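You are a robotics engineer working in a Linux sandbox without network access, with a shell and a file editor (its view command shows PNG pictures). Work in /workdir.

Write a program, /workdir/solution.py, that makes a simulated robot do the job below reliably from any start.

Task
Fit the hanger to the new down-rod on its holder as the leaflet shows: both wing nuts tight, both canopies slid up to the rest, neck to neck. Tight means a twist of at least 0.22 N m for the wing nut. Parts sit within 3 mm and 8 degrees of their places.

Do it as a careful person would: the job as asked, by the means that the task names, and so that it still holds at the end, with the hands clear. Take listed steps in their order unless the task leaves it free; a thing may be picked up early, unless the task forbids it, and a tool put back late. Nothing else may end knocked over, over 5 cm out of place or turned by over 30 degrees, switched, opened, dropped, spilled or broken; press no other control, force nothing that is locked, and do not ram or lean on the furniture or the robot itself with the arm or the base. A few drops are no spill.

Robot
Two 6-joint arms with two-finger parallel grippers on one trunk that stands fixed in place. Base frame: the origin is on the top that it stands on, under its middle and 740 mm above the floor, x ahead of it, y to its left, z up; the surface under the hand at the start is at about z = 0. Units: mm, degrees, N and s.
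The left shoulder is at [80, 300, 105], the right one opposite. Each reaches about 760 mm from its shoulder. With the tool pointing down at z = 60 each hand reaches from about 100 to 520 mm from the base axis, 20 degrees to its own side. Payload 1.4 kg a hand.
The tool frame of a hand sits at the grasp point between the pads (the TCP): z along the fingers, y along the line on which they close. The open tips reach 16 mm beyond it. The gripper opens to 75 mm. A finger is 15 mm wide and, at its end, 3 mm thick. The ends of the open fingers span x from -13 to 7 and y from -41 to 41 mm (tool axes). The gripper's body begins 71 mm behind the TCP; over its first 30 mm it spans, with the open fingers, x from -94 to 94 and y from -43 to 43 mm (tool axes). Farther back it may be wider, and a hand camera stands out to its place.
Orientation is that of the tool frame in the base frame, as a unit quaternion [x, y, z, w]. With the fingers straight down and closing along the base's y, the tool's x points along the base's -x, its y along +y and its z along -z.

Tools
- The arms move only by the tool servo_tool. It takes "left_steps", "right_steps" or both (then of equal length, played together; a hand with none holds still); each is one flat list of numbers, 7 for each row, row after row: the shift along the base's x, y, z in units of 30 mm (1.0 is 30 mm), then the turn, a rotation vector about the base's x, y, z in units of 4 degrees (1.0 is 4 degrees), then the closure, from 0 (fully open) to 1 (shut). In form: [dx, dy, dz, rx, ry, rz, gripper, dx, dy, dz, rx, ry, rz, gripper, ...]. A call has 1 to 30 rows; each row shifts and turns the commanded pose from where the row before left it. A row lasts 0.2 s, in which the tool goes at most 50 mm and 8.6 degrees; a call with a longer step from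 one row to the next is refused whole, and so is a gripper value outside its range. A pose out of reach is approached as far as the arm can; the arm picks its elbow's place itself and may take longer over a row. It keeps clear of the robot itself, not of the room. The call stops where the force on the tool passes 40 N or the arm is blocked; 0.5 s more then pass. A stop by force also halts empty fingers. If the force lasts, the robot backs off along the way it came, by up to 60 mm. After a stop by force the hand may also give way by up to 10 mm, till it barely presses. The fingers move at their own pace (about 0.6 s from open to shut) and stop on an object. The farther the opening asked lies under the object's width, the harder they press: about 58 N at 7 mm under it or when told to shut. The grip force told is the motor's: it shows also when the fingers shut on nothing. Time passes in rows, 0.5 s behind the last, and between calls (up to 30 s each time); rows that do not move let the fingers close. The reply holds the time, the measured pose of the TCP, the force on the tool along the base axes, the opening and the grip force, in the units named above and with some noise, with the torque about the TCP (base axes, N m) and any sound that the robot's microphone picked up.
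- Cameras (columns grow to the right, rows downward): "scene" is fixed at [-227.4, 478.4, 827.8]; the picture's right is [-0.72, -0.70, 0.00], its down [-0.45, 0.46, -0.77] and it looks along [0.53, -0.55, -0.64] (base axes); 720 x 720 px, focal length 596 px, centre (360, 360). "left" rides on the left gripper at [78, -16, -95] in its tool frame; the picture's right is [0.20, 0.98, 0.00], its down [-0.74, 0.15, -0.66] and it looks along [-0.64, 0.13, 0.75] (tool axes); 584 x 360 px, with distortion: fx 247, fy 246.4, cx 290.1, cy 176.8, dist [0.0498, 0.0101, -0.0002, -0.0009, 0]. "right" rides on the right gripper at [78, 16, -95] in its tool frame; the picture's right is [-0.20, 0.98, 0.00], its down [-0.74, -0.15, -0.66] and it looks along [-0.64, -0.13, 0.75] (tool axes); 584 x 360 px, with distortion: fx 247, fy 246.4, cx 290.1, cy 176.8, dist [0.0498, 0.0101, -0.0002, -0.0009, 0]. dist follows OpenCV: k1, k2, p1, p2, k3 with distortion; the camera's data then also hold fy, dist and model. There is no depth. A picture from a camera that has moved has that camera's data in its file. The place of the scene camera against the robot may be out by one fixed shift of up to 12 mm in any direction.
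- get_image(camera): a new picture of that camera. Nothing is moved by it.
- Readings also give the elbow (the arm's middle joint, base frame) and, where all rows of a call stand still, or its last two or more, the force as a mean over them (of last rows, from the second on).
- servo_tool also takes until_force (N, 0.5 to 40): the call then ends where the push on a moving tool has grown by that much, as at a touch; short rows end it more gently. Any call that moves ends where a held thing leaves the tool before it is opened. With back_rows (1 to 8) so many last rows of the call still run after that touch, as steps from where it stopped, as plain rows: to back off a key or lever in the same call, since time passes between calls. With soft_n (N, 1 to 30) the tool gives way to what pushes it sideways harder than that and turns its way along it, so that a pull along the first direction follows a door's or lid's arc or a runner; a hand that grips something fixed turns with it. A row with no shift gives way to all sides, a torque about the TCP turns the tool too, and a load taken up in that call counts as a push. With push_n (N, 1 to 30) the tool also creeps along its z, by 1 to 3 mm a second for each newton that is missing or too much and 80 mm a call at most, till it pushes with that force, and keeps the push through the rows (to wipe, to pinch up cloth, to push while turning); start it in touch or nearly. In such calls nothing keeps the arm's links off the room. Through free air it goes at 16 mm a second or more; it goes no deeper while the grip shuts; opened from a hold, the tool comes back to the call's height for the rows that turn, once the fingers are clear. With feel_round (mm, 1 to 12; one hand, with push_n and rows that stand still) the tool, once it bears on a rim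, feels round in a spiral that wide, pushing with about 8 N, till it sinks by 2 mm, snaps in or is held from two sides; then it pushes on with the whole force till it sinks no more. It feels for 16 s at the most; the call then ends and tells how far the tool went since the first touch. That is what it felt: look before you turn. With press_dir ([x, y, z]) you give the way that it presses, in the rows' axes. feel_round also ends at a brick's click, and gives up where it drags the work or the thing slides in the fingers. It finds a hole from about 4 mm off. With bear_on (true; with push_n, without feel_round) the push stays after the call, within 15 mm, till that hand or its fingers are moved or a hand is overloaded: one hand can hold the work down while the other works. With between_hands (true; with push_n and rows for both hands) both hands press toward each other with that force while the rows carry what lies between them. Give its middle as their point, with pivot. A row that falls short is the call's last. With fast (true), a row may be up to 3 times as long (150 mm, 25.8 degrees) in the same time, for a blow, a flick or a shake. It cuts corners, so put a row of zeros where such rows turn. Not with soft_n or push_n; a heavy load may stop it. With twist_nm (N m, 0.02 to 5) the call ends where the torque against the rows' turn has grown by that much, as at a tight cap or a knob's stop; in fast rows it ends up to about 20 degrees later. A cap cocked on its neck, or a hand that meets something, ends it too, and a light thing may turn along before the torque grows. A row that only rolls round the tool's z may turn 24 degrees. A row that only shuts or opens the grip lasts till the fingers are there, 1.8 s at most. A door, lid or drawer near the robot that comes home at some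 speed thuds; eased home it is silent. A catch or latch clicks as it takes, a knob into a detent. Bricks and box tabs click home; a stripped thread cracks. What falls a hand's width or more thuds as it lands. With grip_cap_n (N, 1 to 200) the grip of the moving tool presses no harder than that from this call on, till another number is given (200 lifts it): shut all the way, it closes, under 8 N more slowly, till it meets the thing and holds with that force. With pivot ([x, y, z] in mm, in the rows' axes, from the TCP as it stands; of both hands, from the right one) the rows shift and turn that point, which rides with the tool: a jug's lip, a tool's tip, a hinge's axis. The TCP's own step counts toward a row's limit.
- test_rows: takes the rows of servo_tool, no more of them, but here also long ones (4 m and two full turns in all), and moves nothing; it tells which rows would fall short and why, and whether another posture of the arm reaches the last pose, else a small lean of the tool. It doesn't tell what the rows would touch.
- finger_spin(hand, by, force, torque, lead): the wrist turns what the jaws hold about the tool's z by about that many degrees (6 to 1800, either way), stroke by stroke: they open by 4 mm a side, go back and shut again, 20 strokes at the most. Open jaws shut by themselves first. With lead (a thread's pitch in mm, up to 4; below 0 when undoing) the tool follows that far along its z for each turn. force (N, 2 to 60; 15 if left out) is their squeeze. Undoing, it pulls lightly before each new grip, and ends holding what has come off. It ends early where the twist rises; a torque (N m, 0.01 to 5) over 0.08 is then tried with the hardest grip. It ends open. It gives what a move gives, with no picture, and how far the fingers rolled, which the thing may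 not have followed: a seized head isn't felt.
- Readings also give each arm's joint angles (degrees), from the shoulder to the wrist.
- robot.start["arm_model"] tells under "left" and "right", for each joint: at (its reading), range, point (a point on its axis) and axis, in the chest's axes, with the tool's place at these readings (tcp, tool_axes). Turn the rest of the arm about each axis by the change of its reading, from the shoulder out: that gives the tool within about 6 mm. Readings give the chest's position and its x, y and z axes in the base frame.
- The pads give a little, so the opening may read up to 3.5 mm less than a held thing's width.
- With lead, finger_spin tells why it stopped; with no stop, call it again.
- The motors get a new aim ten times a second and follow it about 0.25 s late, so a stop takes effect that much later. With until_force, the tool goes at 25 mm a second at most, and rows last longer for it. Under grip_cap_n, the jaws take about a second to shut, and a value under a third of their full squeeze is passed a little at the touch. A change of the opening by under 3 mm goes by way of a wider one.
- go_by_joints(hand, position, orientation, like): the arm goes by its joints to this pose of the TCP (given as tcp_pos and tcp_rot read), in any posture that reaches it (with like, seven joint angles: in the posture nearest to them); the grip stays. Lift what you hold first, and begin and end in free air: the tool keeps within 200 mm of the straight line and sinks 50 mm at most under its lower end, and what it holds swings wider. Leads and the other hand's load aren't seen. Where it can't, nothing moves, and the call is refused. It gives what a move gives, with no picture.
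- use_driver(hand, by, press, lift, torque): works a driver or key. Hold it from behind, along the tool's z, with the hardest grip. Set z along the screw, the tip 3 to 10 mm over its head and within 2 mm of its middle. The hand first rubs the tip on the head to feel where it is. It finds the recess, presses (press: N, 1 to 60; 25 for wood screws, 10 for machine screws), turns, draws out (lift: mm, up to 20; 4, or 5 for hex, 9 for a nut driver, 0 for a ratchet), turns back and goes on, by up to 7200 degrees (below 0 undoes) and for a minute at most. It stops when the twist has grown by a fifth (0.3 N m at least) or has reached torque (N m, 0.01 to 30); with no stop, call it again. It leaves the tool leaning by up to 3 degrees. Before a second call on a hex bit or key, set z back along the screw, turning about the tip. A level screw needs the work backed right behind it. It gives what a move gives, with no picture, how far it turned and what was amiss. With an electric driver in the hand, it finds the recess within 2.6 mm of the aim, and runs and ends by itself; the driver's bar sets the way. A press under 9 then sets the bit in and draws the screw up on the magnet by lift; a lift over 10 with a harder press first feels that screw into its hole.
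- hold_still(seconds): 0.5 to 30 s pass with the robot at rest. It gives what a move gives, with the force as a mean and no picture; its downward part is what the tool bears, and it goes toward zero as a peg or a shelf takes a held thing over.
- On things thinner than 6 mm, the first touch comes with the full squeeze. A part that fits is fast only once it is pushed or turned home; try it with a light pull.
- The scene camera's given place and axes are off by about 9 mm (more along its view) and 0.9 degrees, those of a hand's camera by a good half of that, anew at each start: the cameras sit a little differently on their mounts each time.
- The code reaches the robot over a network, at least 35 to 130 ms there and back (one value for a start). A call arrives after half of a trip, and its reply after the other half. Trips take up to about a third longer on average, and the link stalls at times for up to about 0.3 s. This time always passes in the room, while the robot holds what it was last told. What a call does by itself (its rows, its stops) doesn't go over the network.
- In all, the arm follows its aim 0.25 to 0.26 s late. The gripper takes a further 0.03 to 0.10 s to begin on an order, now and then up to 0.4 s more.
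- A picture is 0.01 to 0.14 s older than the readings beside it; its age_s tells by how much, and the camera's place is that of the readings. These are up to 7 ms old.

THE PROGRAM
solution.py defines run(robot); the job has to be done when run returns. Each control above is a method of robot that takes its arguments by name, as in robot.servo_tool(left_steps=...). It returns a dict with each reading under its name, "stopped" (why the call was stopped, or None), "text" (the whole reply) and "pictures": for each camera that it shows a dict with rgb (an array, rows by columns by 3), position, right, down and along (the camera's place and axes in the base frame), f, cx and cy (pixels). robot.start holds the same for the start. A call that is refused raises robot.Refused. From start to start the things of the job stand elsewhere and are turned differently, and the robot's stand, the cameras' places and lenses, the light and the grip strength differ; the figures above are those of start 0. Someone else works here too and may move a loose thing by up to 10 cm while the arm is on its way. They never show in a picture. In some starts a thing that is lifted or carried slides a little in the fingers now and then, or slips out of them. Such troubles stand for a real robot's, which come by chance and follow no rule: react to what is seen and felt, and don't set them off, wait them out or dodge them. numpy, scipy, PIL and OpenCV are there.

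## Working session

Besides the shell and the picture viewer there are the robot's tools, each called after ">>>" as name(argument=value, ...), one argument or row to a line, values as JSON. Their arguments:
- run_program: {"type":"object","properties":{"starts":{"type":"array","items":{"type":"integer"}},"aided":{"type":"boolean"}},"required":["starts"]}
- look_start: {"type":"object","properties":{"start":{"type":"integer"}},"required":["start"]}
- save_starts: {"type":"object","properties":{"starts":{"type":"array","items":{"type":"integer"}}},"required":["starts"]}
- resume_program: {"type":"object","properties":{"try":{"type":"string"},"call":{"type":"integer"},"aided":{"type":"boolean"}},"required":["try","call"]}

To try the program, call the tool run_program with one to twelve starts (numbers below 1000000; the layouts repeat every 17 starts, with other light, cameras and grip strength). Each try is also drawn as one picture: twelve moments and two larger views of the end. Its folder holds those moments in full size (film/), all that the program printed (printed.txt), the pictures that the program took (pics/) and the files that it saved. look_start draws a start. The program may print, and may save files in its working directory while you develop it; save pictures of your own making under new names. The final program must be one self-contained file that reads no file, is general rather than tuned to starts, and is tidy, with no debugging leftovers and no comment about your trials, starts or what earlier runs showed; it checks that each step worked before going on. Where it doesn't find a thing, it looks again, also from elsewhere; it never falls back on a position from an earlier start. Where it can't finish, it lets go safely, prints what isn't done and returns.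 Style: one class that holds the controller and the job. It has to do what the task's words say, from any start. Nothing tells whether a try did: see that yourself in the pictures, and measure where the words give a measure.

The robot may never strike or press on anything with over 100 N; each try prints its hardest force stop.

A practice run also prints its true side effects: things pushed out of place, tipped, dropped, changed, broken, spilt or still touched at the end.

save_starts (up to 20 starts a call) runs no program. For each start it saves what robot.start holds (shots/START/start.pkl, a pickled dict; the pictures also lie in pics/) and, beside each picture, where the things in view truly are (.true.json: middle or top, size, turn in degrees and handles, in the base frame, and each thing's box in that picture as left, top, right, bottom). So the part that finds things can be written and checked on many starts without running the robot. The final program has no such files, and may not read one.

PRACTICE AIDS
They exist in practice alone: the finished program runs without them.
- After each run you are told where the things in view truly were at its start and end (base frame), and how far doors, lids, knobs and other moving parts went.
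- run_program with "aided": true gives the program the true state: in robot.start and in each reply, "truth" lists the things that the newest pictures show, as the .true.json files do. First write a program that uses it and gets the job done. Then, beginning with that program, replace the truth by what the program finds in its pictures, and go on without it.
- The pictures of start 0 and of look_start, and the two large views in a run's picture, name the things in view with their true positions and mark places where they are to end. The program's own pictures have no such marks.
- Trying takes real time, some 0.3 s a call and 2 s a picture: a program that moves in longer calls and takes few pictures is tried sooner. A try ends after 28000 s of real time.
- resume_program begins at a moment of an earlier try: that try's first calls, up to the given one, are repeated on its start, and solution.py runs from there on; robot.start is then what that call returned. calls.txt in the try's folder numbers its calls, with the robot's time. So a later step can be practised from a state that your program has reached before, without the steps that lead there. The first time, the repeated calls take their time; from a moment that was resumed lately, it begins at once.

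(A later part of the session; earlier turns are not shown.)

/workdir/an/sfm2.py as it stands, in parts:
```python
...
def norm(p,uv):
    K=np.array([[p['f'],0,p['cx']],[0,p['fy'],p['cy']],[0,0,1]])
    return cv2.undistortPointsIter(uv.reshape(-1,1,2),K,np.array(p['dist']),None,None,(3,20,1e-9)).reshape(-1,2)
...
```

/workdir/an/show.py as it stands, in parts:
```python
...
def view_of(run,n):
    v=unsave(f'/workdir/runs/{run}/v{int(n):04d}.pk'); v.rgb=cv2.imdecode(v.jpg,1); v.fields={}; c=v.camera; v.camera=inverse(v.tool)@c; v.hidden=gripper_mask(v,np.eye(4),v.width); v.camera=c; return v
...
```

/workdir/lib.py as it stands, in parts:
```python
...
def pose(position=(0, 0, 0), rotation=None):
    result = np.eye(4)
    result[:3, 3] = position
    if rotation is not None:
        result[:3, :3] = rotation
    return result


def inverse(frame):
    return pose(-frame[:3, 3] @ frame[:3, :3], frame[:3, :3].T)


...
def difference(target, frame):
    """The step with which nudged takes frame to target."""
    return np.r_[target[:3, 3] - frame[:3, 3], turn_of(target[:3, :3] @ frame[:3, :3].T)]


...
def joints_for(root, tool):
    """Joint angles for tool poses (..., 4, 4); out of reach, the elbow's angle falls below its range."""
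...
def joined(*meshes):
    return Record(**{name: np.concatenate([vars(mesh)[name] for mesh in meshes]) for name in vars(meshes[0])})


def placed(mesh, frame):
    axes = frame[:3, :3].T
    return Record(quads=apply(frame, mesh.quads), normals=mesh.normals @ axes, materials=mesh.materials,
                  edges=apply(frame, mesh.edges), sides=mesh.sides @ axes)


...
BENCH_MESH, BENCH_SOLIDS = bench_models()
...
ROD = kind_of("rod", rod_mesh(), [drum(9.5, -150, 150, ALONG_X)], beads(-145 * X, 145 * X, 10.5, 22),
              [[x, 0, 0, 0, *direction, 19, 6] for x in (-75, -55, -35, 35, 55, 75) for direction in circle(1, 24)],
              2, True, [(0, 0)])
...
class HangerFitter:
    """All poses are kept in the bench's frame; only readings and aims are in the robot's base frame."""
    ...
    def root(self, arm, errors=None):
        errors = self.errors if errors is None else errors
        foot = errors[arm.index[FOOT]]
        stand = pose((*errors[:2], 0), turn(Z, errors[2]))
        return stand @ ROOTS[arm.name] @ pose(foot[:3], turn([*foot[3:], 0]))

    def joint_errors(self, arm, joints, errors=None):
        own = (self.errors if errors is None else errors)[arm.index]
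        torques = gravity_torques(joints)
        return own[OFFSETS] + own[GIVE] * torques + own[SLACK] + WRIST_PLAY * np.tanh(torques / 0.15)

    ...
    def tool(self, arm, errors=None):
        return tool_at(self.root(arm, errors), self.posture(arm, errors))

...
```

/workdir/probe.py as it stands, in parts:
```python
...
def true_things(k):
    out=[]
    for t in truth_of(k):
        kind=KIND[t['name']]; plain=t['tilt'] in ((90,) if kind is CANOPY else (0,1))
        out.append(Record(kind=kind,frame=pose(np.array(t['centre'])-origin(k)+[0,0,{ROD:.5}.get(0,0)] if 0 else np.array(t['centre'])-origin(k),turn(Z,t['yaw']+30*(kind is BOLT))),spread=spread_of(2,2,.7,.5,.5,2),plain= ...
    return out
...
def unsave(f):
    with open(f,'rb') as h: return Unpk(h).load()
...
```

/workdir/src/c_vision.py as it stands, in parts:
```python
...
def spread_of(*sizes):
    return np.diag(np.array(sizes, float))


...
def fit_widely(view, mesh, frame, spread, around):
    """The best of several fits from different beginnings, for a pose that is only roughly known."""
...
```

```bash
cd /workdir && cat probe.py solution.py build.py fake.py an/show.py an/common.py an/plantest.py; cat runs/011_start8/log.txt; ls runs/011_start8 | head -80; nproc; free -m
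```

```text
import sys; sys.path.insert(0,'/workdir')
from lib import *
import pickle,json,glob,os,re,time
np.set_printoptions(linewidth=200,suppress=True,precision=2)
LS=[-150,150,-250,150,150,50,0,-450,50,150,-400,-100,-100,150,50,-250,50]
def start_no(): return int(re.search(r'start(\d+)',os.getcwd()).group(1))
def origin(k): return np.array([460-50*(k%17==10),LS[k%17]+164,0.])
def truth_of(k):
    T={}
    for f in glob.glob(f'/workdir/shots/{k%17}/pics/*.true.json'):
        for t in json.load(open(f))['things']: T[(t['name'],tuple(t['centre']))]=t
    return [t for t in T.values() if 'size' in t and 'plug' not in t['name'] and 'leaflet' not in t['name']]
KIND={'hanger bolt':BOLT,'hanger strap':STRAP,'brass bush':BUSH,'new down-rod':ROD,'rubber reel':REEL,'wide washer':WASHER,'wing nut':NUT,'new canopy':CANOPY}
KINDS_BY={k.name:k for k in KIND.values()}
def true_things(k):
    out=[]
    for t in truth_of(k):
        kind=KIND[t['name']]; plain=t['tilt'] in ((90,) if kind is CANOPY else (0,1))
        out.append(Record(kind=kind,frame=pose(np.array(t['centre'])-origin(k)+[0,0,{ROD:.5}.get(0,0)] if 0 else np.array(t['centre'])-origin(k),turn(Z,t['yaw']+30*(kind is BOLT))),spread=spread_of(2,2,.7,.5,.5,2),plain=plain,done=False))
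    return out
class Counter:
    def __init__(s,robot,n=0): s.r=robot; s.n=n; s.start=robot.start; s.Refused=getattr(robot,'Refused',Exception); s.texts=open('texts.txt','a')
    def __getattr__(s,name):
        def f(**k):
            s.n+=1; r=getattr(s.r,name)(**k)
            if name!='get_image': s.texts.write(f'#{s.n} {name} { {a:(b if "steps" not in a else len(b)//7) for a,b in k.items()} }\n{r.get("text")}\n'); s.texts.flush()
            return r
        return f
class Pk(pickle.Pickler):
    def persistent_id(s,o): return o.name if isinstance(o,Record) and hasattr(o,'pinches') else None
class Unpk(pickle.Unpickler):
    def persistent_load(s,n): return KINDS_BY[n]
def save(o,f):
    with open(f,'wb') as h: Pk(h).dump(o)
def unsave(f):
    with open(f,'rb') as h: return Unpk(h).load()
class Dev(HangerFitter):
    def __init__(s,robot):
        s.logf=open('log.txt','a'); s.t0=time.process_time()
        if robot.start.get('time_s',0)>0.5:
            src,n=open('/workdir/resume.txt').read().split(); s.__dict__.update(unsave(f'/workdir/runs/{src}/ck{int(n):04d}.pk')); s.robot=Counter(robot,int(n)); s.resumed=True
        else: s.resumed=False; super().__init__(Counter(robot))
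    def say(s,*a):
        a=[round(float(x),2) if isinstance(x,(float,np.floating)) else x for x in a]
        print(f'#{s.robot.n} t{s.reply.get("time_s",0):.0f} c{time.process_time()-s.t0:.0f}',*a,file=s.logf,flush=True)
    def checkpoint(s,tag=''):
        d={k:v for k,v in s.__dict__.items() if k not in('robot','logf','t0','resumed','last','fits','views')}; d['reply']={k:v for k,v in s.reply.items() if k!='pictures'}
        save(d,'ck%04d.pk'%s.robot.n); s.say('CHECKPOINT',tag)
    def look(s,arm):
        v=super().look(arm); v.n=s.robot.n; v.hand=arm.name; s.keep(v); s.say('look',arm.name[0],int(v.anchored),v.found.share,int(v.found.total)); return v
    def keep(s,v):
        arm=s.arms[v.hand]
        save(Record(jpg=cv2.imencode('.png',v.rgb)[1],lens=v.lens,camera=v.camera,tool=v.tool,width=v.width,hand=v.hand,n=v.n,anchored=v.anchored,things=s.things,load=arm.load),'v%04d.pk'%v.n)
    def refine(s,thing,view,*a,**k):
        f=thing.frame; ok=super().refine(thing,view,*a,**k); s.say('  refine',thing.kind.name,ok,s.last.share,int(s.last.total),difference(s.last.frame,f),thing.frame[:3,3]); s.keep(view); return ok
    def refine_grip(s,arm,view,*a,**k):
        f=arm.load.grip; ok=super().refine_grip(arm,view,*a,**k); s.say('  grip',ok,[(round(x.share,2),int(x.total)) for x in s.fits].__repr__().replace('np.float64',''),difference(arm.load.grip,f),'sd',np.linalg.norm(arm.load.spread,axis=1)); s.keep(view[-1]); return ok
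import sys; sys.path.insert(0,'/workdir')
from probe import *
import traceback
def T(p,entry,R=None,way=-Z): return Record(frames=[pose(p,R)],entry=entry,way=way,care=1)
STEPS=[(BOLT,T((0,0,55.5),5.5)),(BOLT,T((0,-64,55.5),5.5)),(STRAP,T((0,-32,41.5),36.5,turn(Z,90))),(BUSH,T((0,0,52.3),33.5)),
  (ROD,Record(frames=[pose((0,-64-ROD_HOLE,52.5),turn(Z,90))],entry=33.5,way=-Z,care=1)),(REEL,T((0,0,52),19)),(STRAP,T((0,-32,63.5),14.5,turn(Z,90))),(WASHER,T((0,0,66.5),11)),(WASHER,T((0,-64,66.5),11))]
def run(robot):
    s=Dev(robot); k=start_no()
    try:
        if not s.resumed:
            s.errors[:2]=-origin(k)[:2]; s.things=true_things(k); s.calibrate(); s.step=0
            for a in s.arms.values():
                un=[]
                for p in ((-100,0,0),(-40,-60,20),(-100,-150,0)) if a.name=='left' else ((-150,-400,0),(-100,-280,0),(-50,-450,0)):
                    t=s.viewpoint(a,np.array(p,float),220,300,un,gap=38)
                    if t is None: s.say('no view',p); continue
                    s.travel(a,t,3); v=s.look(a); un.append(unit(p-v.camera[:3,3]))
                pass
                s.travel(a,tool_at(s.root(a),np.array([60*(1 if a.name=="left" else -1),-10,100,70,0,0.])))
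        while s.step<len(STEPS):
            s.checkpoint(s.step); kind,target=STEPS[s.step]
            plans=[(p,t) for t in s.things if t.kind is kind and not t.done for a in s.arms.values() for p in [s.plan(a,t,t.frame,target)] if p]
            if not plans: s.say('no plan',kind.name); break
            plan,thing=min(plans,key=lambda x:x[0].cost); a=plan.arm; s.say('PLAN',kind.name,a.name,plan.cost,plan.tilt)
            s.travel(a,s.viewpoint(a,thing.frame[:3,3]),3); s.refine(thing,s.look(a))
            s.pick(thing,plan); s.say('picked',a.width); s.seat(a,target,plan); thing.done=True; s.step+=1
        s.checkpoint('end')
    except Exception: s.say(traceback.format_exc())
import glob
def source(): return '\n\n'.join(open(f).read().strip('\n')+'\n' for f in sorted(glob.glob('/workdir/src/*.py')))
if __name__=='__main__': open('/workdir/lib.py','w').write(source())
import sys,pickle,os,numpy as np,time
sys.path.insert(0,'/workdir')
from lib import *
class Fake:
    def __init__(s,k):
        s.start=pickle.load(open(f'/workdir/shots/{k}/start.pkl','rb')); s.r=dict(s.start); s.rows=0
        s.p={h:pose(s.r[h+'_tcp_pos'],Rotation.from_quat(s.r[h+'_tcp_rot']).as_matrix()) for h in HANDS}
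    def servo_tool(s,**k):
        for h in HANDS:
            for r in np.reshape(k.get(h+'_steps',[]),(-1,7)):
                assert np.linalg.norm(r[:3])*30<=50 and np.linalg.norm(r[3:6])*4<=8.6
                s.p[h]=nudged(s.p[h],np.r_[r[:3]*30,r[3:6]*4]); s.rows+=1; s.r[h+'_gripper_width']=75*(1-r[6])
            s.r[h+'_tcp_pos']=s.p[h][:3,3]; s.r[h+'_tcp_rot']=Rotation.from_matrix(s.p[h][:3,:3]).as_quat()
        s.r['stopped']=None; s.r['text']=''; return dict(s.r)
    def hold_still(s,seconds): return dict(s.r)
    def get_image(s,camera): return dict(pictures={camera:{}})
if __name__=='__main__':
    k=int(sys.argv[1]); d=f'/workdir/tmp/fake_start{k}'; os.makedirs(d,exist_ok=True); os.chdir(d); import solution; r=Fake(k); solution.run(r); print(r.rows,'rows')
# usage: show.py run n1 n2 ... [r=half size mm] [full]   (overlay of load / nearest thing)
from common import *
from probe import unsave,origin
def view_of(run,n):
    v=unsave(f'/workdir/runs/{run}/v{int(n):04d}.pk'); v.rgb=cv2.imdecode(v.jpg,1); v.fields={}; c=v.camera; v.camera=inverse(v.tool)@c; v.hidden=gripper_mask(v,np.eye(4),v.width); v.camera=c; return v
def tile(run,n,r=30,size=300,full=False,overlay=True,at=None):
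    v=view_of(run,n); v.hidden=None; F=placed(finger_mesh(v.width),v.tool); S=joined(BENCH_MESH,F)
    near=[t for t in v.things if np.linalg.norm(t.frame[:3,3]-v.tool[:3,3])<(400 if full else 100)+t.kind.radius]
    sp=3 if full else 2; P=joined(*[placed(t.kind.mesh,t.frame) for t in near]) if near else None
    L=[outline(v,P,np.eye(4),S,spacing=sp) if P else None,outline(v,F,np.eye(4),P,spacing=sp+1),None,outline(v,BENCH_MESH,np.eye(4),joined(F,P) if P else F,spacing=sp+1)] if overlay else []
    if full: im=draw(v,L,size/584,gamma=.8)
    else: im=zoom(v,np.array(at,float) if at is not None else apply(v.tool,[0,0,18]),r,L,size=size,gamma=.8)
    cv2.putText(im,str(n),(3,14),0,.5,(0,0,255),1); return im
if __name__=='__main__':
    o=dict(a.split('=') for a in sys.argv[1:] if '=' in a); ims=[]; full='full' in sys.argv
    for a in sys.argv[1:]:
        if 'start' in a: run=a
        elif a.isdigit():
            for ov in ((0,1) if 'both' in sys.argv else (not 'plain' in sys.argv,)): ims.append(tile(run,a,float(o.get('r',30)),int(o.get('s',700 if full else 340)),full,ov,eval(o.get('at','None'))))
    cv2.imwrite('/workdir/tmp/a.png',grid(ims,int(o.get('c',2 if full else 4))))
import sys; sys.path.insert(0,'/workdir'); sys.path.insert(0,'/workdir/tmp')
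import build; open('/workdir/lib.py','w').write(build.source())
from lib import *
from mont import mont
import pickle,glob,time,json,re
np.set_printoptions(linewidth=200,suppress=True,precision=2)
LS=[-150,150,-250,150,150,50,0,-450,50,150,-400,-100,-100,150,50,-250,50]
NOM=pickle.load(open('/workdir/an/fing.pk','rb'))[2]
def load(run,pat='s*.pkl'):
    V=[]
    for f in sorted(glob.glob(f'/workdir/runs/{run}/{pat}')):
        p=pickle.load(open(f,'rb'))
        if p['cam']=='scene': continue
        h=p['cam']; s=p['state']
        v=Record(hand=h,rgb=p['rgb'],lens=lens_of(p),given=camera_of(p),camera=camera_of(p),hidden=None,fields={},name=f.split('/')[-1][:-4],run=run,width=s[h+'_gripper_width'],tool=pose(s[h+'_tcp_pos'],Rotation.from_quat(s[h+'_tcp_rot']).as_matrix()),tag=p.get('tag'),truth=p.get('truth'),aim=p.get('aim'))
        v.q=joints_for(ROOTS[h],v.given@inverse(NOM[h])); V.append(v)
    return V
def draw(view,lines,scale=2,crop=None,col=(0,255,255),gamma=1):
    im=view.rgb[...,::-1]; x0,y0,x1,y1=crop or (0,0,*view.lens.size)
    im=cv2.resize(cv2.getRectSubPix(np.ascontiguousarray(im),(int(x1-x0),int(y1-y0)),(x0+(int(x1-x0)-1)/2,y0+(int(y1-y0)-1)/2)),None,fx=scale,fy=scale,interpolation=cv2.INTER_CUBIC)
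    if gamma!=1: im=(255*(im/255.)**gamma).astype(np.uint8)
    for k,l in enumerate(lines):
        if l is None: continue
        px=l.pixels if hasattr(l,'pixels') else l
        for p in (px-[x0,y0]+0.5)*scale-0.5: cv2.circle(im,(int(np.clip(p[0],-1e4,1e4)*16),int(np.clip(p[1],-1e4,1e4)*16)),12,[col,(255,0,255),(0,0,255),(255,255,0)][k%4],-1,cv2.LINE_AA,4)
    return im
def calibrated(name='cal2.pk'):
    V,XS,D,PL=pickle.load(open('/workdir/an/'+name,'rb'))
    return V,XS,D,PL
def rgb_of(v):
    if v.rgb is None:
        v.rgb=pickle.load(open(f'/workdir/runs/{v.run}/{v.name}.pkl','rb'))['rgb']; c=v.camera; v.camera=v.mount; v.hidden=gripper_mask(v,np.eye(4),v.width); v.camera=c; v.fields={}
    return v
def seeing(V,p,border=15):
    p=np.array(p,float); out=[]
    for v in V:
        d=(p-v.camera[:3,3])@v.camera[:3,2]
        if d>20 and in_frame(v.lens,project(v,p),border): out.append((d,v))
    for d,v in sorted(out,key=lambda t:t[0]):
        px=project(v,p).astype(int)
        if not rgb_of(v).hidden[max(0,px[1]-border):px[1]+border,max(0,px[0]-border):px[0]+border].any(): yield v
def zoom(v,p,r,lines=(),size=195,gamma=.7):
    px=project(v,np.array(p,float)); s=max(4,int(r*v.lens.focal[0]/((p-v.camera[:3,3])@v.camera[:3,2]))); return draw(v,lines,size/(2*s),(px[0]-s,px[1]-s,px[0]+s,px[1]+s),gamma=gamma)
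from itertools import islice
def truth_list(k):
    T={}
    for f in glob.glob(f'/workdir/shots/{k%17}/pics/*.true.json'):
        for t in json.load(open(f))['things']: T[(t['name'],tuple(t['centre']))]=t
    return [t for t in T.values() if 'size' in t and 'plug' not in t['name'] and 'leaflet' not in t['name']]
def run_truth(V,run):
    T={}
    for v in V:
        if v.run==run:
            for t in v.truth or []:
                if 'size' in t and 'plug' not in t['name'] and 'leaflet' not in t['name']: T[(t['name'],tuple(t['centre']))]=t
    return list(T.values())
def to_bench(k,c): return np.array(c,float)-[460-50*(k%17==10),LS[k%17]+164,0]
def grid(ims,cols):
    ims=list(ims); h=max(i.shape[0] for i in ims); w=max(i.shape[1] for i in ims); ims=[cv2.copyMakeBorder(i,0,h-i.shape[0],0,w-i.shape[1],0) for i in ims]; ims+=[ims[0]*0]*(-len(ims)%cols)
    return np.vstack([np.hstack(ims[i:i+cols]) for i in range(0,len(ims),cols)])
from common import *
import os; os.chdir('/workdir/tmp')
import solution,probe,fake
from probe import *
def fitter(k):
    s=HangerFitter(fake.Fake(k)); s.errors[:2]=-origin(k)[:2]; s.things=true_things(k)
    for a in s.arms.values():
        a.mount=a.given_mount; sg=1 if a.name=='left' else -1; a.joints=joints_for(ROOTS[a.name],pose((100,520*sg,140),turn(Z,80*sg)@DOWN))
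    return s
if __name__=='__main__':
  for k in map(int,sys.argv[1:]):
    s=fitter(k); out=[]; t0=time.time()
    for kind,target in solution.STEPS:
        c=[t for t in s.things if t.kind is kind and not t.done]
        if not c: out.append(kind.name+' ?'); continue
        plans=[(p,t) for t in c for a in s.arms.values() for p in [s.plan(a,t,t.frame,target)] if p]
        if plans: plan,thing=min(plans,key=lambda x:x[0].cost); out.append(f'{kind.name} {plan.arm.name[0]} {plan.cost:.1f} {plan.tilt:.0f}')
        else: thing=c[0]; out.append(kind.name+' NONE')
        thing.done=True; thing.frame=target.frames[0]
    print(k,'|'.join(out),round(time.time()-t0,1))
#14 t14 c6 look l 1 0.82 479
#16 t19 c6 look l 1 0.85 424
#19 t27 c7 look l 1 0.82 575
#22 t33 c8 look r 1 0.85 526
#24 t39 c9 look r 1 0.9 310
#26 t42 c14 look r 1 0.68 416
#27 t50 c14 CHECKPOINT 0
#27 t50 c15 PLAN bolt left 0.6 -15.0
#29 t54 c15 look l 1 0.78 324
#29 t54 c15   refine bolt True 0.84 47 [ 0.04  0.22 -0.11 -0.02  0.12  0.03] [-86.96 132.22  28.89]
#31 t57 c16 look l 1 0.81 317
#31 t57 c16   refine bolt True 0.78 34 [-0.16 -0.09 -0.09  0.02  0.02 -0.04] [-87.12 132.13  28.8 ]
#33 t60 c16 look l 1 0.79 464
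#33 t60 c16   refine bolt True 0.71 42 [ 0.01 -0.01 -0.18  0.02  0.02  0.01] [-87.11 132.12  28.62]
#39 t67 c16 look l 1 0.76 517
#39 t67 c16   grip True [((0.63), 37)] [-0.13  0.16 -0.15 -0.14 -0.46 -0.27] sd [0.41 0.18 0.51 0.54 0.94 1.35]
#40 t69 c16 picked 6.0
#43 t76 c16 look l 1 0.82 290
#45 t78 c17 look l 1 0.8 304
#45 t78 c17   grip True [((0.85), 68)] [-0.21  0.02 -0.1  -0.06  0.14 -0.23] sd [0.38 0.15 0.5  0.52 0.79 1.31]
#51 t87 c17 try 0 -0.02
#52 t87 c17 look l 1 0.76 394
#53 t89 c17 home [ 0.08 -0.31  0.61 -0.17  0.12 -0.11]
#54 t89 c17 look l 1 0.59 395
#57 t92 c17 look l 1 0.79 304
#57 t92 c17   refine bolt True 0.64 17 [ 0.   -0.01 -0.01 -0.05 -0.04 -0.01] [ 0.   -0.01 55.49]
#57 t92 c17 CHECKPOINT 1
#57 t92 c18 PLAN bolt left 0.6 -15.0
#59 t96 c18 look l 1 0.79 350
#59 t96 c18   refine bolt True 0.93 45 [ 0.42  0.58 -0.08  0.02 -0.06  0.01] [-269.58  -19.42   20.92]
#61 t102 c19 look l 1 0.79 225
#61 t102 c19   refine bolt True 0.65 26 [ 0.2  -0.17 -0.07 -0.01 -0.01  0.06] [-269.38  -19.59   20.85]
#63 t105 c19 look l 1 0.77 249
#63 t105 c19   refine bolt True 0.69 36 [ 0.1  -0.18 -0.18 -0.   -0.02  0.05] [-269.28  -19.77   20.67]
#69 t112 c19 look l 1 0.67 246
#69 t112 c19   grip True [((0.64), 27)] [ 0.2  -0.03  0.19  0.02 -0.32  0.07] sd [0.41 0.2  0.51 0.6  0.89 1.4 ]
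#70 t114 c19 picked 6.4
#72 t120 c19 look l 1 0.87 351
#74 t122 c20 look l 1 0.88 356
#74 t122 c20   grip True [((0.76), 55)] [-0.02  0.2  -0.11 -0.25  0.46 -0.26] sd [0.38 0.18 0.5  0.57 0.74 1.36]
#78 t128 c20 try 0 0.11
#79 t128 c20 look l 1 0.89 362
#80 t130 c20 home [ 0.41  0.38 -0.28  0.09  0.02 -0.13]
#81 t130 c20 look l 1 0.89 360
#84 t133 c20 look l 1 0.84 368
#84 t133 c20   refine bolt True 0.76 14 [ 0.16  0.   -0.03 -0.07  0.02  0.01] [  0.16 -64.    55.47]
#84 t133 c20 CHECKPOINT 2
#84 t133 c21 PLAN strap left 0.54 -15.0
#86 t138 c21 look l 1 0.75 253
#86 t138 c21   refine strap True 0.88 157 [ 0.1   0.05 -0.53  0.03  0.03  0.36] [-185.9    -8.95    1.47]
#88 t142 c22 look l 1 0.84 291
#88 t142 c22   refine strap True 0.98 233 [ 0.15 -0.26 -0.22 -0.06 -0.04 -0.05] [-185.75   -9.21    1.25]
#90 t144 c22 look l 1 0.75 235
#90 t144 c22   refine strap True 0.94 246 [ 0.39  0.19 -0.32 -0.17  0.   -0.17] [-185.37   -9.02    0.93]
#96 t151 c22 look l 1 0.67 232
#96 t151 c22   grip True [((0.97), 192)] [-0.23  0.32  0.54 -0.06 -0.11  0.42] sd [0.11 0.07 0.27 0.64 0.47 0.22]
#97 t153 c22 picked 24.8
#100 t160 c23 look l 1 0.76 360
#102 t162 c23 look l 1 0.83 376
#102 t162 c23   grip True [((0.9), 386)] [-0.04 -0.06  0.45 -0.04 -0.37  0.02] sd [0.09 0.06 0.23 0.62 0.42 0.2 ]
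#108 t171 c23 try 0 -1.28
#109 t171 c23 look l 1 0.8 386
#110 t174 c23 home [ 0.37  0.44  0.7  -0.18 -0.09  0.08]
#111 t174 c23 look l 1 0.76 490
#114 t178 c24 look l 1 0.85 347
#114 t178 c24   refine strap True 0.95 203 [ 0.84 -0.67 -0.36 -0.11 -0.   -0.01] [  0.84 -32.67  41.14]
#114 t178 c24 CHECKPOINT 3
#114 t178 c24 PLAN bush left 0.86 -22.5
#116 t183 c24 look l 1 0.49 130
#116 t183 c25   refine bush True 0.8 93 [-1.35  0.8   0.15  0.2  -0.04 -0.  ] [-233.35  299.8     9.15]
#118 t190 c25 look l 1 0.88 60
#118 t190 c25   refine bush True 0.77 66 [ 0.28 -0.14 -0.09  0.02 -0.01  0.01] [-233.07  299.66    9.06]
#120 t192 c25 look l 1 0.84 39
#120 t192 c25   refine bush True 0.79 77 [ 0.02  0.26  0.09  0.07  0.04 -0.02] [-233.04  299.92    9.14]
#125 t198 c25 look l 1 0.56 111
#125 t198 c25   grip True [((0.88), 67)] [-0.49  0.23 -0.58  0.09 -0.77  0.18] sd [0.35 0.16 0.46 0.64 0.8  1.38]
#126 t200 c25 picked 11.0
#128 t203 c26 look l 1 0.86 449
#130 t205 c26 look l 1 0.87 442
#130 t205 c26   grip True [((0.92), 132)] [-0.14  0.11 -0.01  0.05 -0.09  0.12] sd [0.34 0.14 0.44 0.61 0.59 1.32]
#135 t213 c26 try 0 -0.75
#136 t213 c26 look l 1 0.87 446
#137 t216 c26 home [ 1.    0.18  0.7   0.31 -0.35 -0.07]
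#138 t216 c26 look l 1 0.84 530
#141 t220 c26 look l 1 0.87 367
#141 t220 c26   refine bush True 0.97 46 [ 0.32 -0.53  0.02 -0.01 -0.06  0.02] [ 0.32 -0.53 52.32]
#141 t220 c26 CHECKPOINT 4
#141 t220 c27 PLAN rod right 1.96 -7.5
#143 t225 c27 look r 0 0.22 145
#143 t225 c27   refine rod True 0.96 166 [ 1.38  0.1   1.12  0.02  0.06 -0.24] [-302.62 -284.9    10.12]
#145 t231 c28 look r 1 0.57 149
#145 t231 c28   refine rod False 0.02 129 [-0.19  0.18 -0.01 -0.05 -0.    0.03] [-302.62 -284.9    10.12]
#145 t231 c28 Traceback (most recent call last):
  File "solution.py", line 26, in run
    s.pick(thing,plan); s.say('picked',a.width); s.seat(a,target,plan); thing.done=True; s.step+=1
    ~~~~~~^^^^^^^^^^^^
  File "/workdir/lib.py", line 1274, in pick
    raise Trouble(f"the {thing.kind.name} is not where it was seen")
lib.Trouble: the rod is not where it was seen

calls.txt
ck0027.pk
ck0057.pk
ck0084.pk
ck0114.pk
ck0141.pk
film
film.png
log.txt
pics
printed.txt
solution.py
texts.txt
v0014.pk
v0016.pk
v0019.pk
v0022.pk
v0024.pk
v0026.pk
v0029.pk
v0031.pk
v0033.pk
v0039.pk
v0043.pk
v0045.pk
v0052.pk
v0054.pk
v0057.pk
v0059.pk
v0061.pk
v0063.pk
v0069.pk
v0072.pk
v0074.pk
v0079.pk
v0081.pk
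v0084.pk
v0086.pk
v0088.pk
v0090.pk
v0096.pk
v0100.pk
v0102.pk
v0109.pk
v0111.pk
v0114.pk
v0116.pk
v0118.pk
v0120.pk
v0125.pk
v0128.pk
v0130.pk
v0136.pk
v0138.pk
v0141.pk
v0143.pk
v0145.pk
2
               total        used        free      shared  buff/cache   available
Mem:            3987         337        3188          13         684        3650
Swap:              0           0           0
```

```bash
cd /workdir/an && python show.py 011_start8 143 145 full s=760 c=2
```

```text
(no output)
```

View /workdir/tmp/a.png

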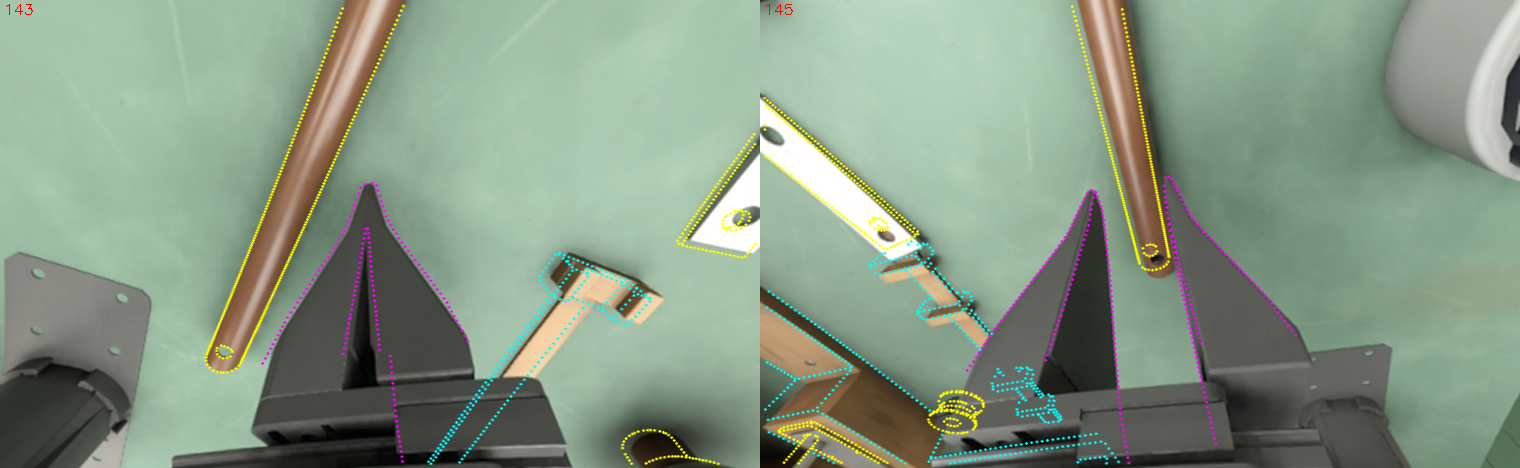

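```bash
cd /workdir/an && python show.py 011_start8 22 24 26 011_start4 162 full s=700 c=2; grep -n "look r" ../runs/011_start4/log.txt
```

```text
4:#21 t30 c11 look r 1 0.62 212
5:#23 t38 c11 look r 1 0.84 451
6:#25 t41 c16 look r 1 0.54 307
```

View /workdir/tmp/a.png

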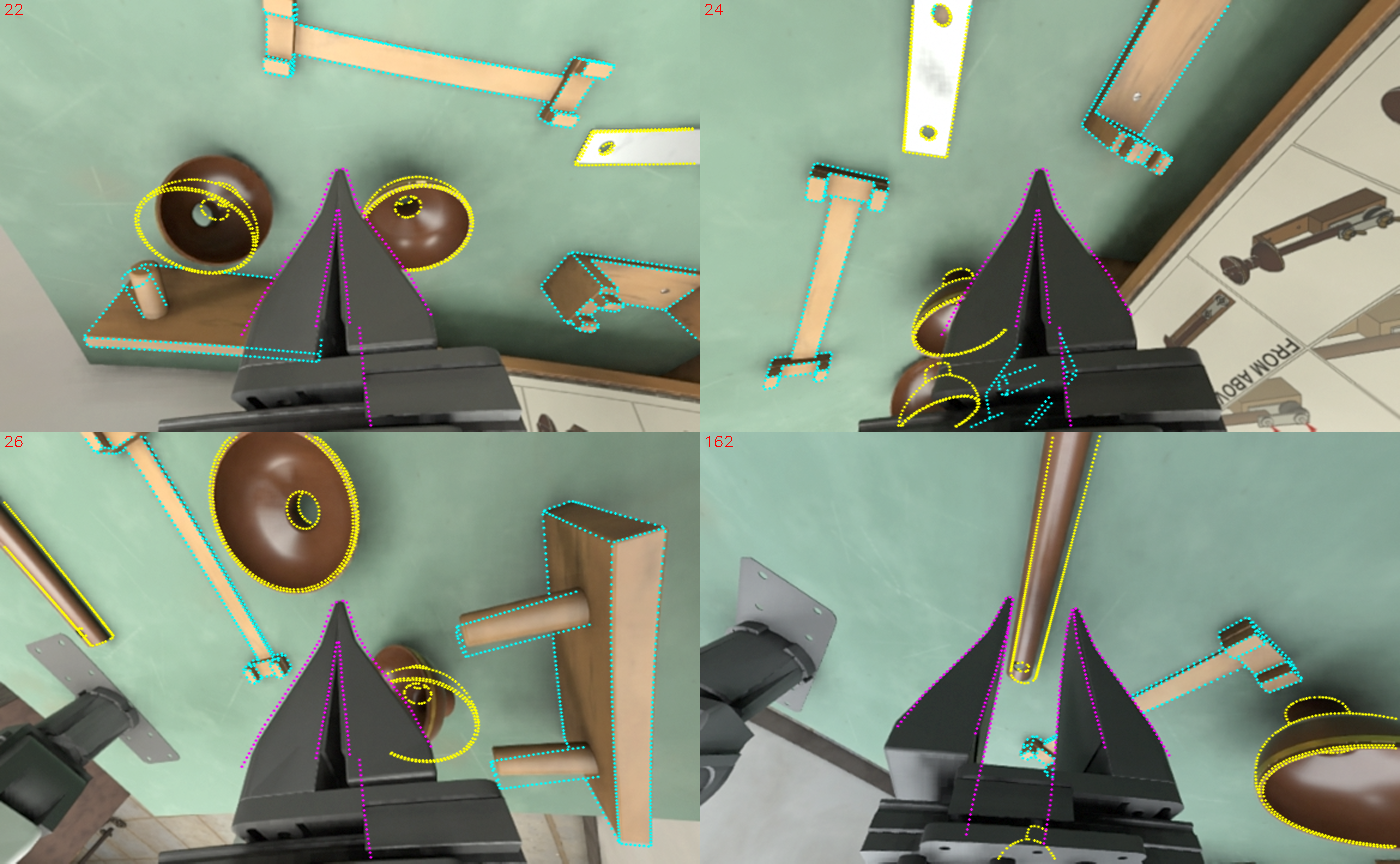

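```bash
cd /workdir/an && cat > t1.py <<'E'
from show import *
import fake,os
from probe import *
def state(run,n):
    s=HangerFitter.__new__(HangerFitter); s.__dict__.update(unsave(f'/workdir/runs/{run}/ck{n:04d}.pk')); return s
if __name__=='__main__':
  for run,ck,ns in (('011_start8',141,(143,145)),('011_start4',sorted(int(f[-7:-3]) for f in glob.glob('/workdir/runs/011_start4/ck*'))[-1],(160,162))):
    s=state(run,ck); a=s.arms['right']; print(run,s.errors[:3],s.errors[a.index]); print(np.sqrt(np.diag(s.doubt))[a.index]); print('mount',difference(a.mount,a.given_mount))
    for n in ns:
        v=view_of(run,n); c=v.camera; a.joints=joints_for(s.root(a),v.tool); a.joints-=s.joint_errors(a,a.joints); 
        cam=s.tool(a)@a.mount
        J=np.array([difference(s.tool(a,s.errors+.01*e)@a.mount,cam)/.01 for e in np.eye(len(s.errors))]).T
        print(n,a.joints,'sd',np.sqrt(np.diag(J@s.doubt@J.T)))
        centre=pose(c[:3,3]); mesh=joined(BENCH_MESH,*[placed(t.kind.mesh,t.frame) for t in true_things(int(run.split('start')[1])) if t.kind in (ROD,)])
        f=fit_widely(v,placed(mesh,inverse(centre)),centre,spread_of(4,4,4,1,1,1),None)
        print('  ',f.share,f.total,-difference(f.frame,centre),np.linalg.norm(f.spread,axis=1))
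E
python t1.py
```

```text
011_start8 [-455.9  -216.63    0.1 ] [-0.13  1.4  -1.42  3.35  0.03  1.65  0.    0.04  0.07  0.07  0.2   0.    0.    0.   -0.    0.    0.    0.    7.39  1.66 -0.89 -0.24 -0.76]
[0.64 0.62 0.81 0.48 0.27 0.31 0.   0.02 0.05 0.11 0.16 0.1  0.11 0.07 0.08 0.09 0.09 0.12 6.67 2.4  2.02 0.25 0.35]
mount [-4.47  0.61  2.27  0.13 -0.29 -0.1 ]
143 [ 36.07 -10.04 139.93  45.36 -19.6   91.65] sd [1.29 1.77 1.66 0.28 0.28 0.24]
   0.8030171616955979 341.3 [-1.52 -4.34 -2.15  0.25  0.17  0.19] [0.47 0.46 0.44 0.2  0.16 0.05]
145 [ 75.42  28.08  83.4   71.7    0.47 -11.02] sd [2.82 2.24 1.63 0.4  0.44 0.24]
   0.7651696996106443 285.15 [-0.44 -5.99  0.4  -0.52 -0.17 -0.08] [0.26 0.97 0.61 0.26 0.11 0.1 ]
011_start4 [-461.9  -314.65    0.57] [-0.74  0.76 -1.57  2.48  0.49  0.2   0.    0.03  0.05  0.19  0.22  0.   -0.   -0.   -0.   -0.    0.    0.    3.43  0.05 -0.2  -0.04 -0.24]
[0.59 0.36 0.49 0.36 0.17 0.19 0.   0.01 0.05 0.11 0.15 0.1  0.11 0.07 0.08 0.09 0.09 0.12 6.56 2.21 1.53 0.17 0.26]
mount [-2.22  0.14  3.76 -0.56 -0.26 -0.53]
160 [ 71.6   64.73  33.78 108.04  16.55  30.61] sd [1.47 0.69 1.62 0.26 0.34 0.21]
   0.9200824531818746 329.45 [-1.79  2.15 -0.28  0.01  0.47 -0.35] [0.32 0.44 0.32 0.13 0.11 0.03]
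162 [ 50.57  12.04 109.02  70.89  -7.16 112.1 ] sd [0.98 0.91 1.09 0.22 0.24 0.2 ]
   0.8485173077105781 263.45000000000005 [ 1.03  0.76 -1.44 -0.12 -0.09 -0.26] [0.67 0.45 0.48 0.15 0.22 0.06]
```

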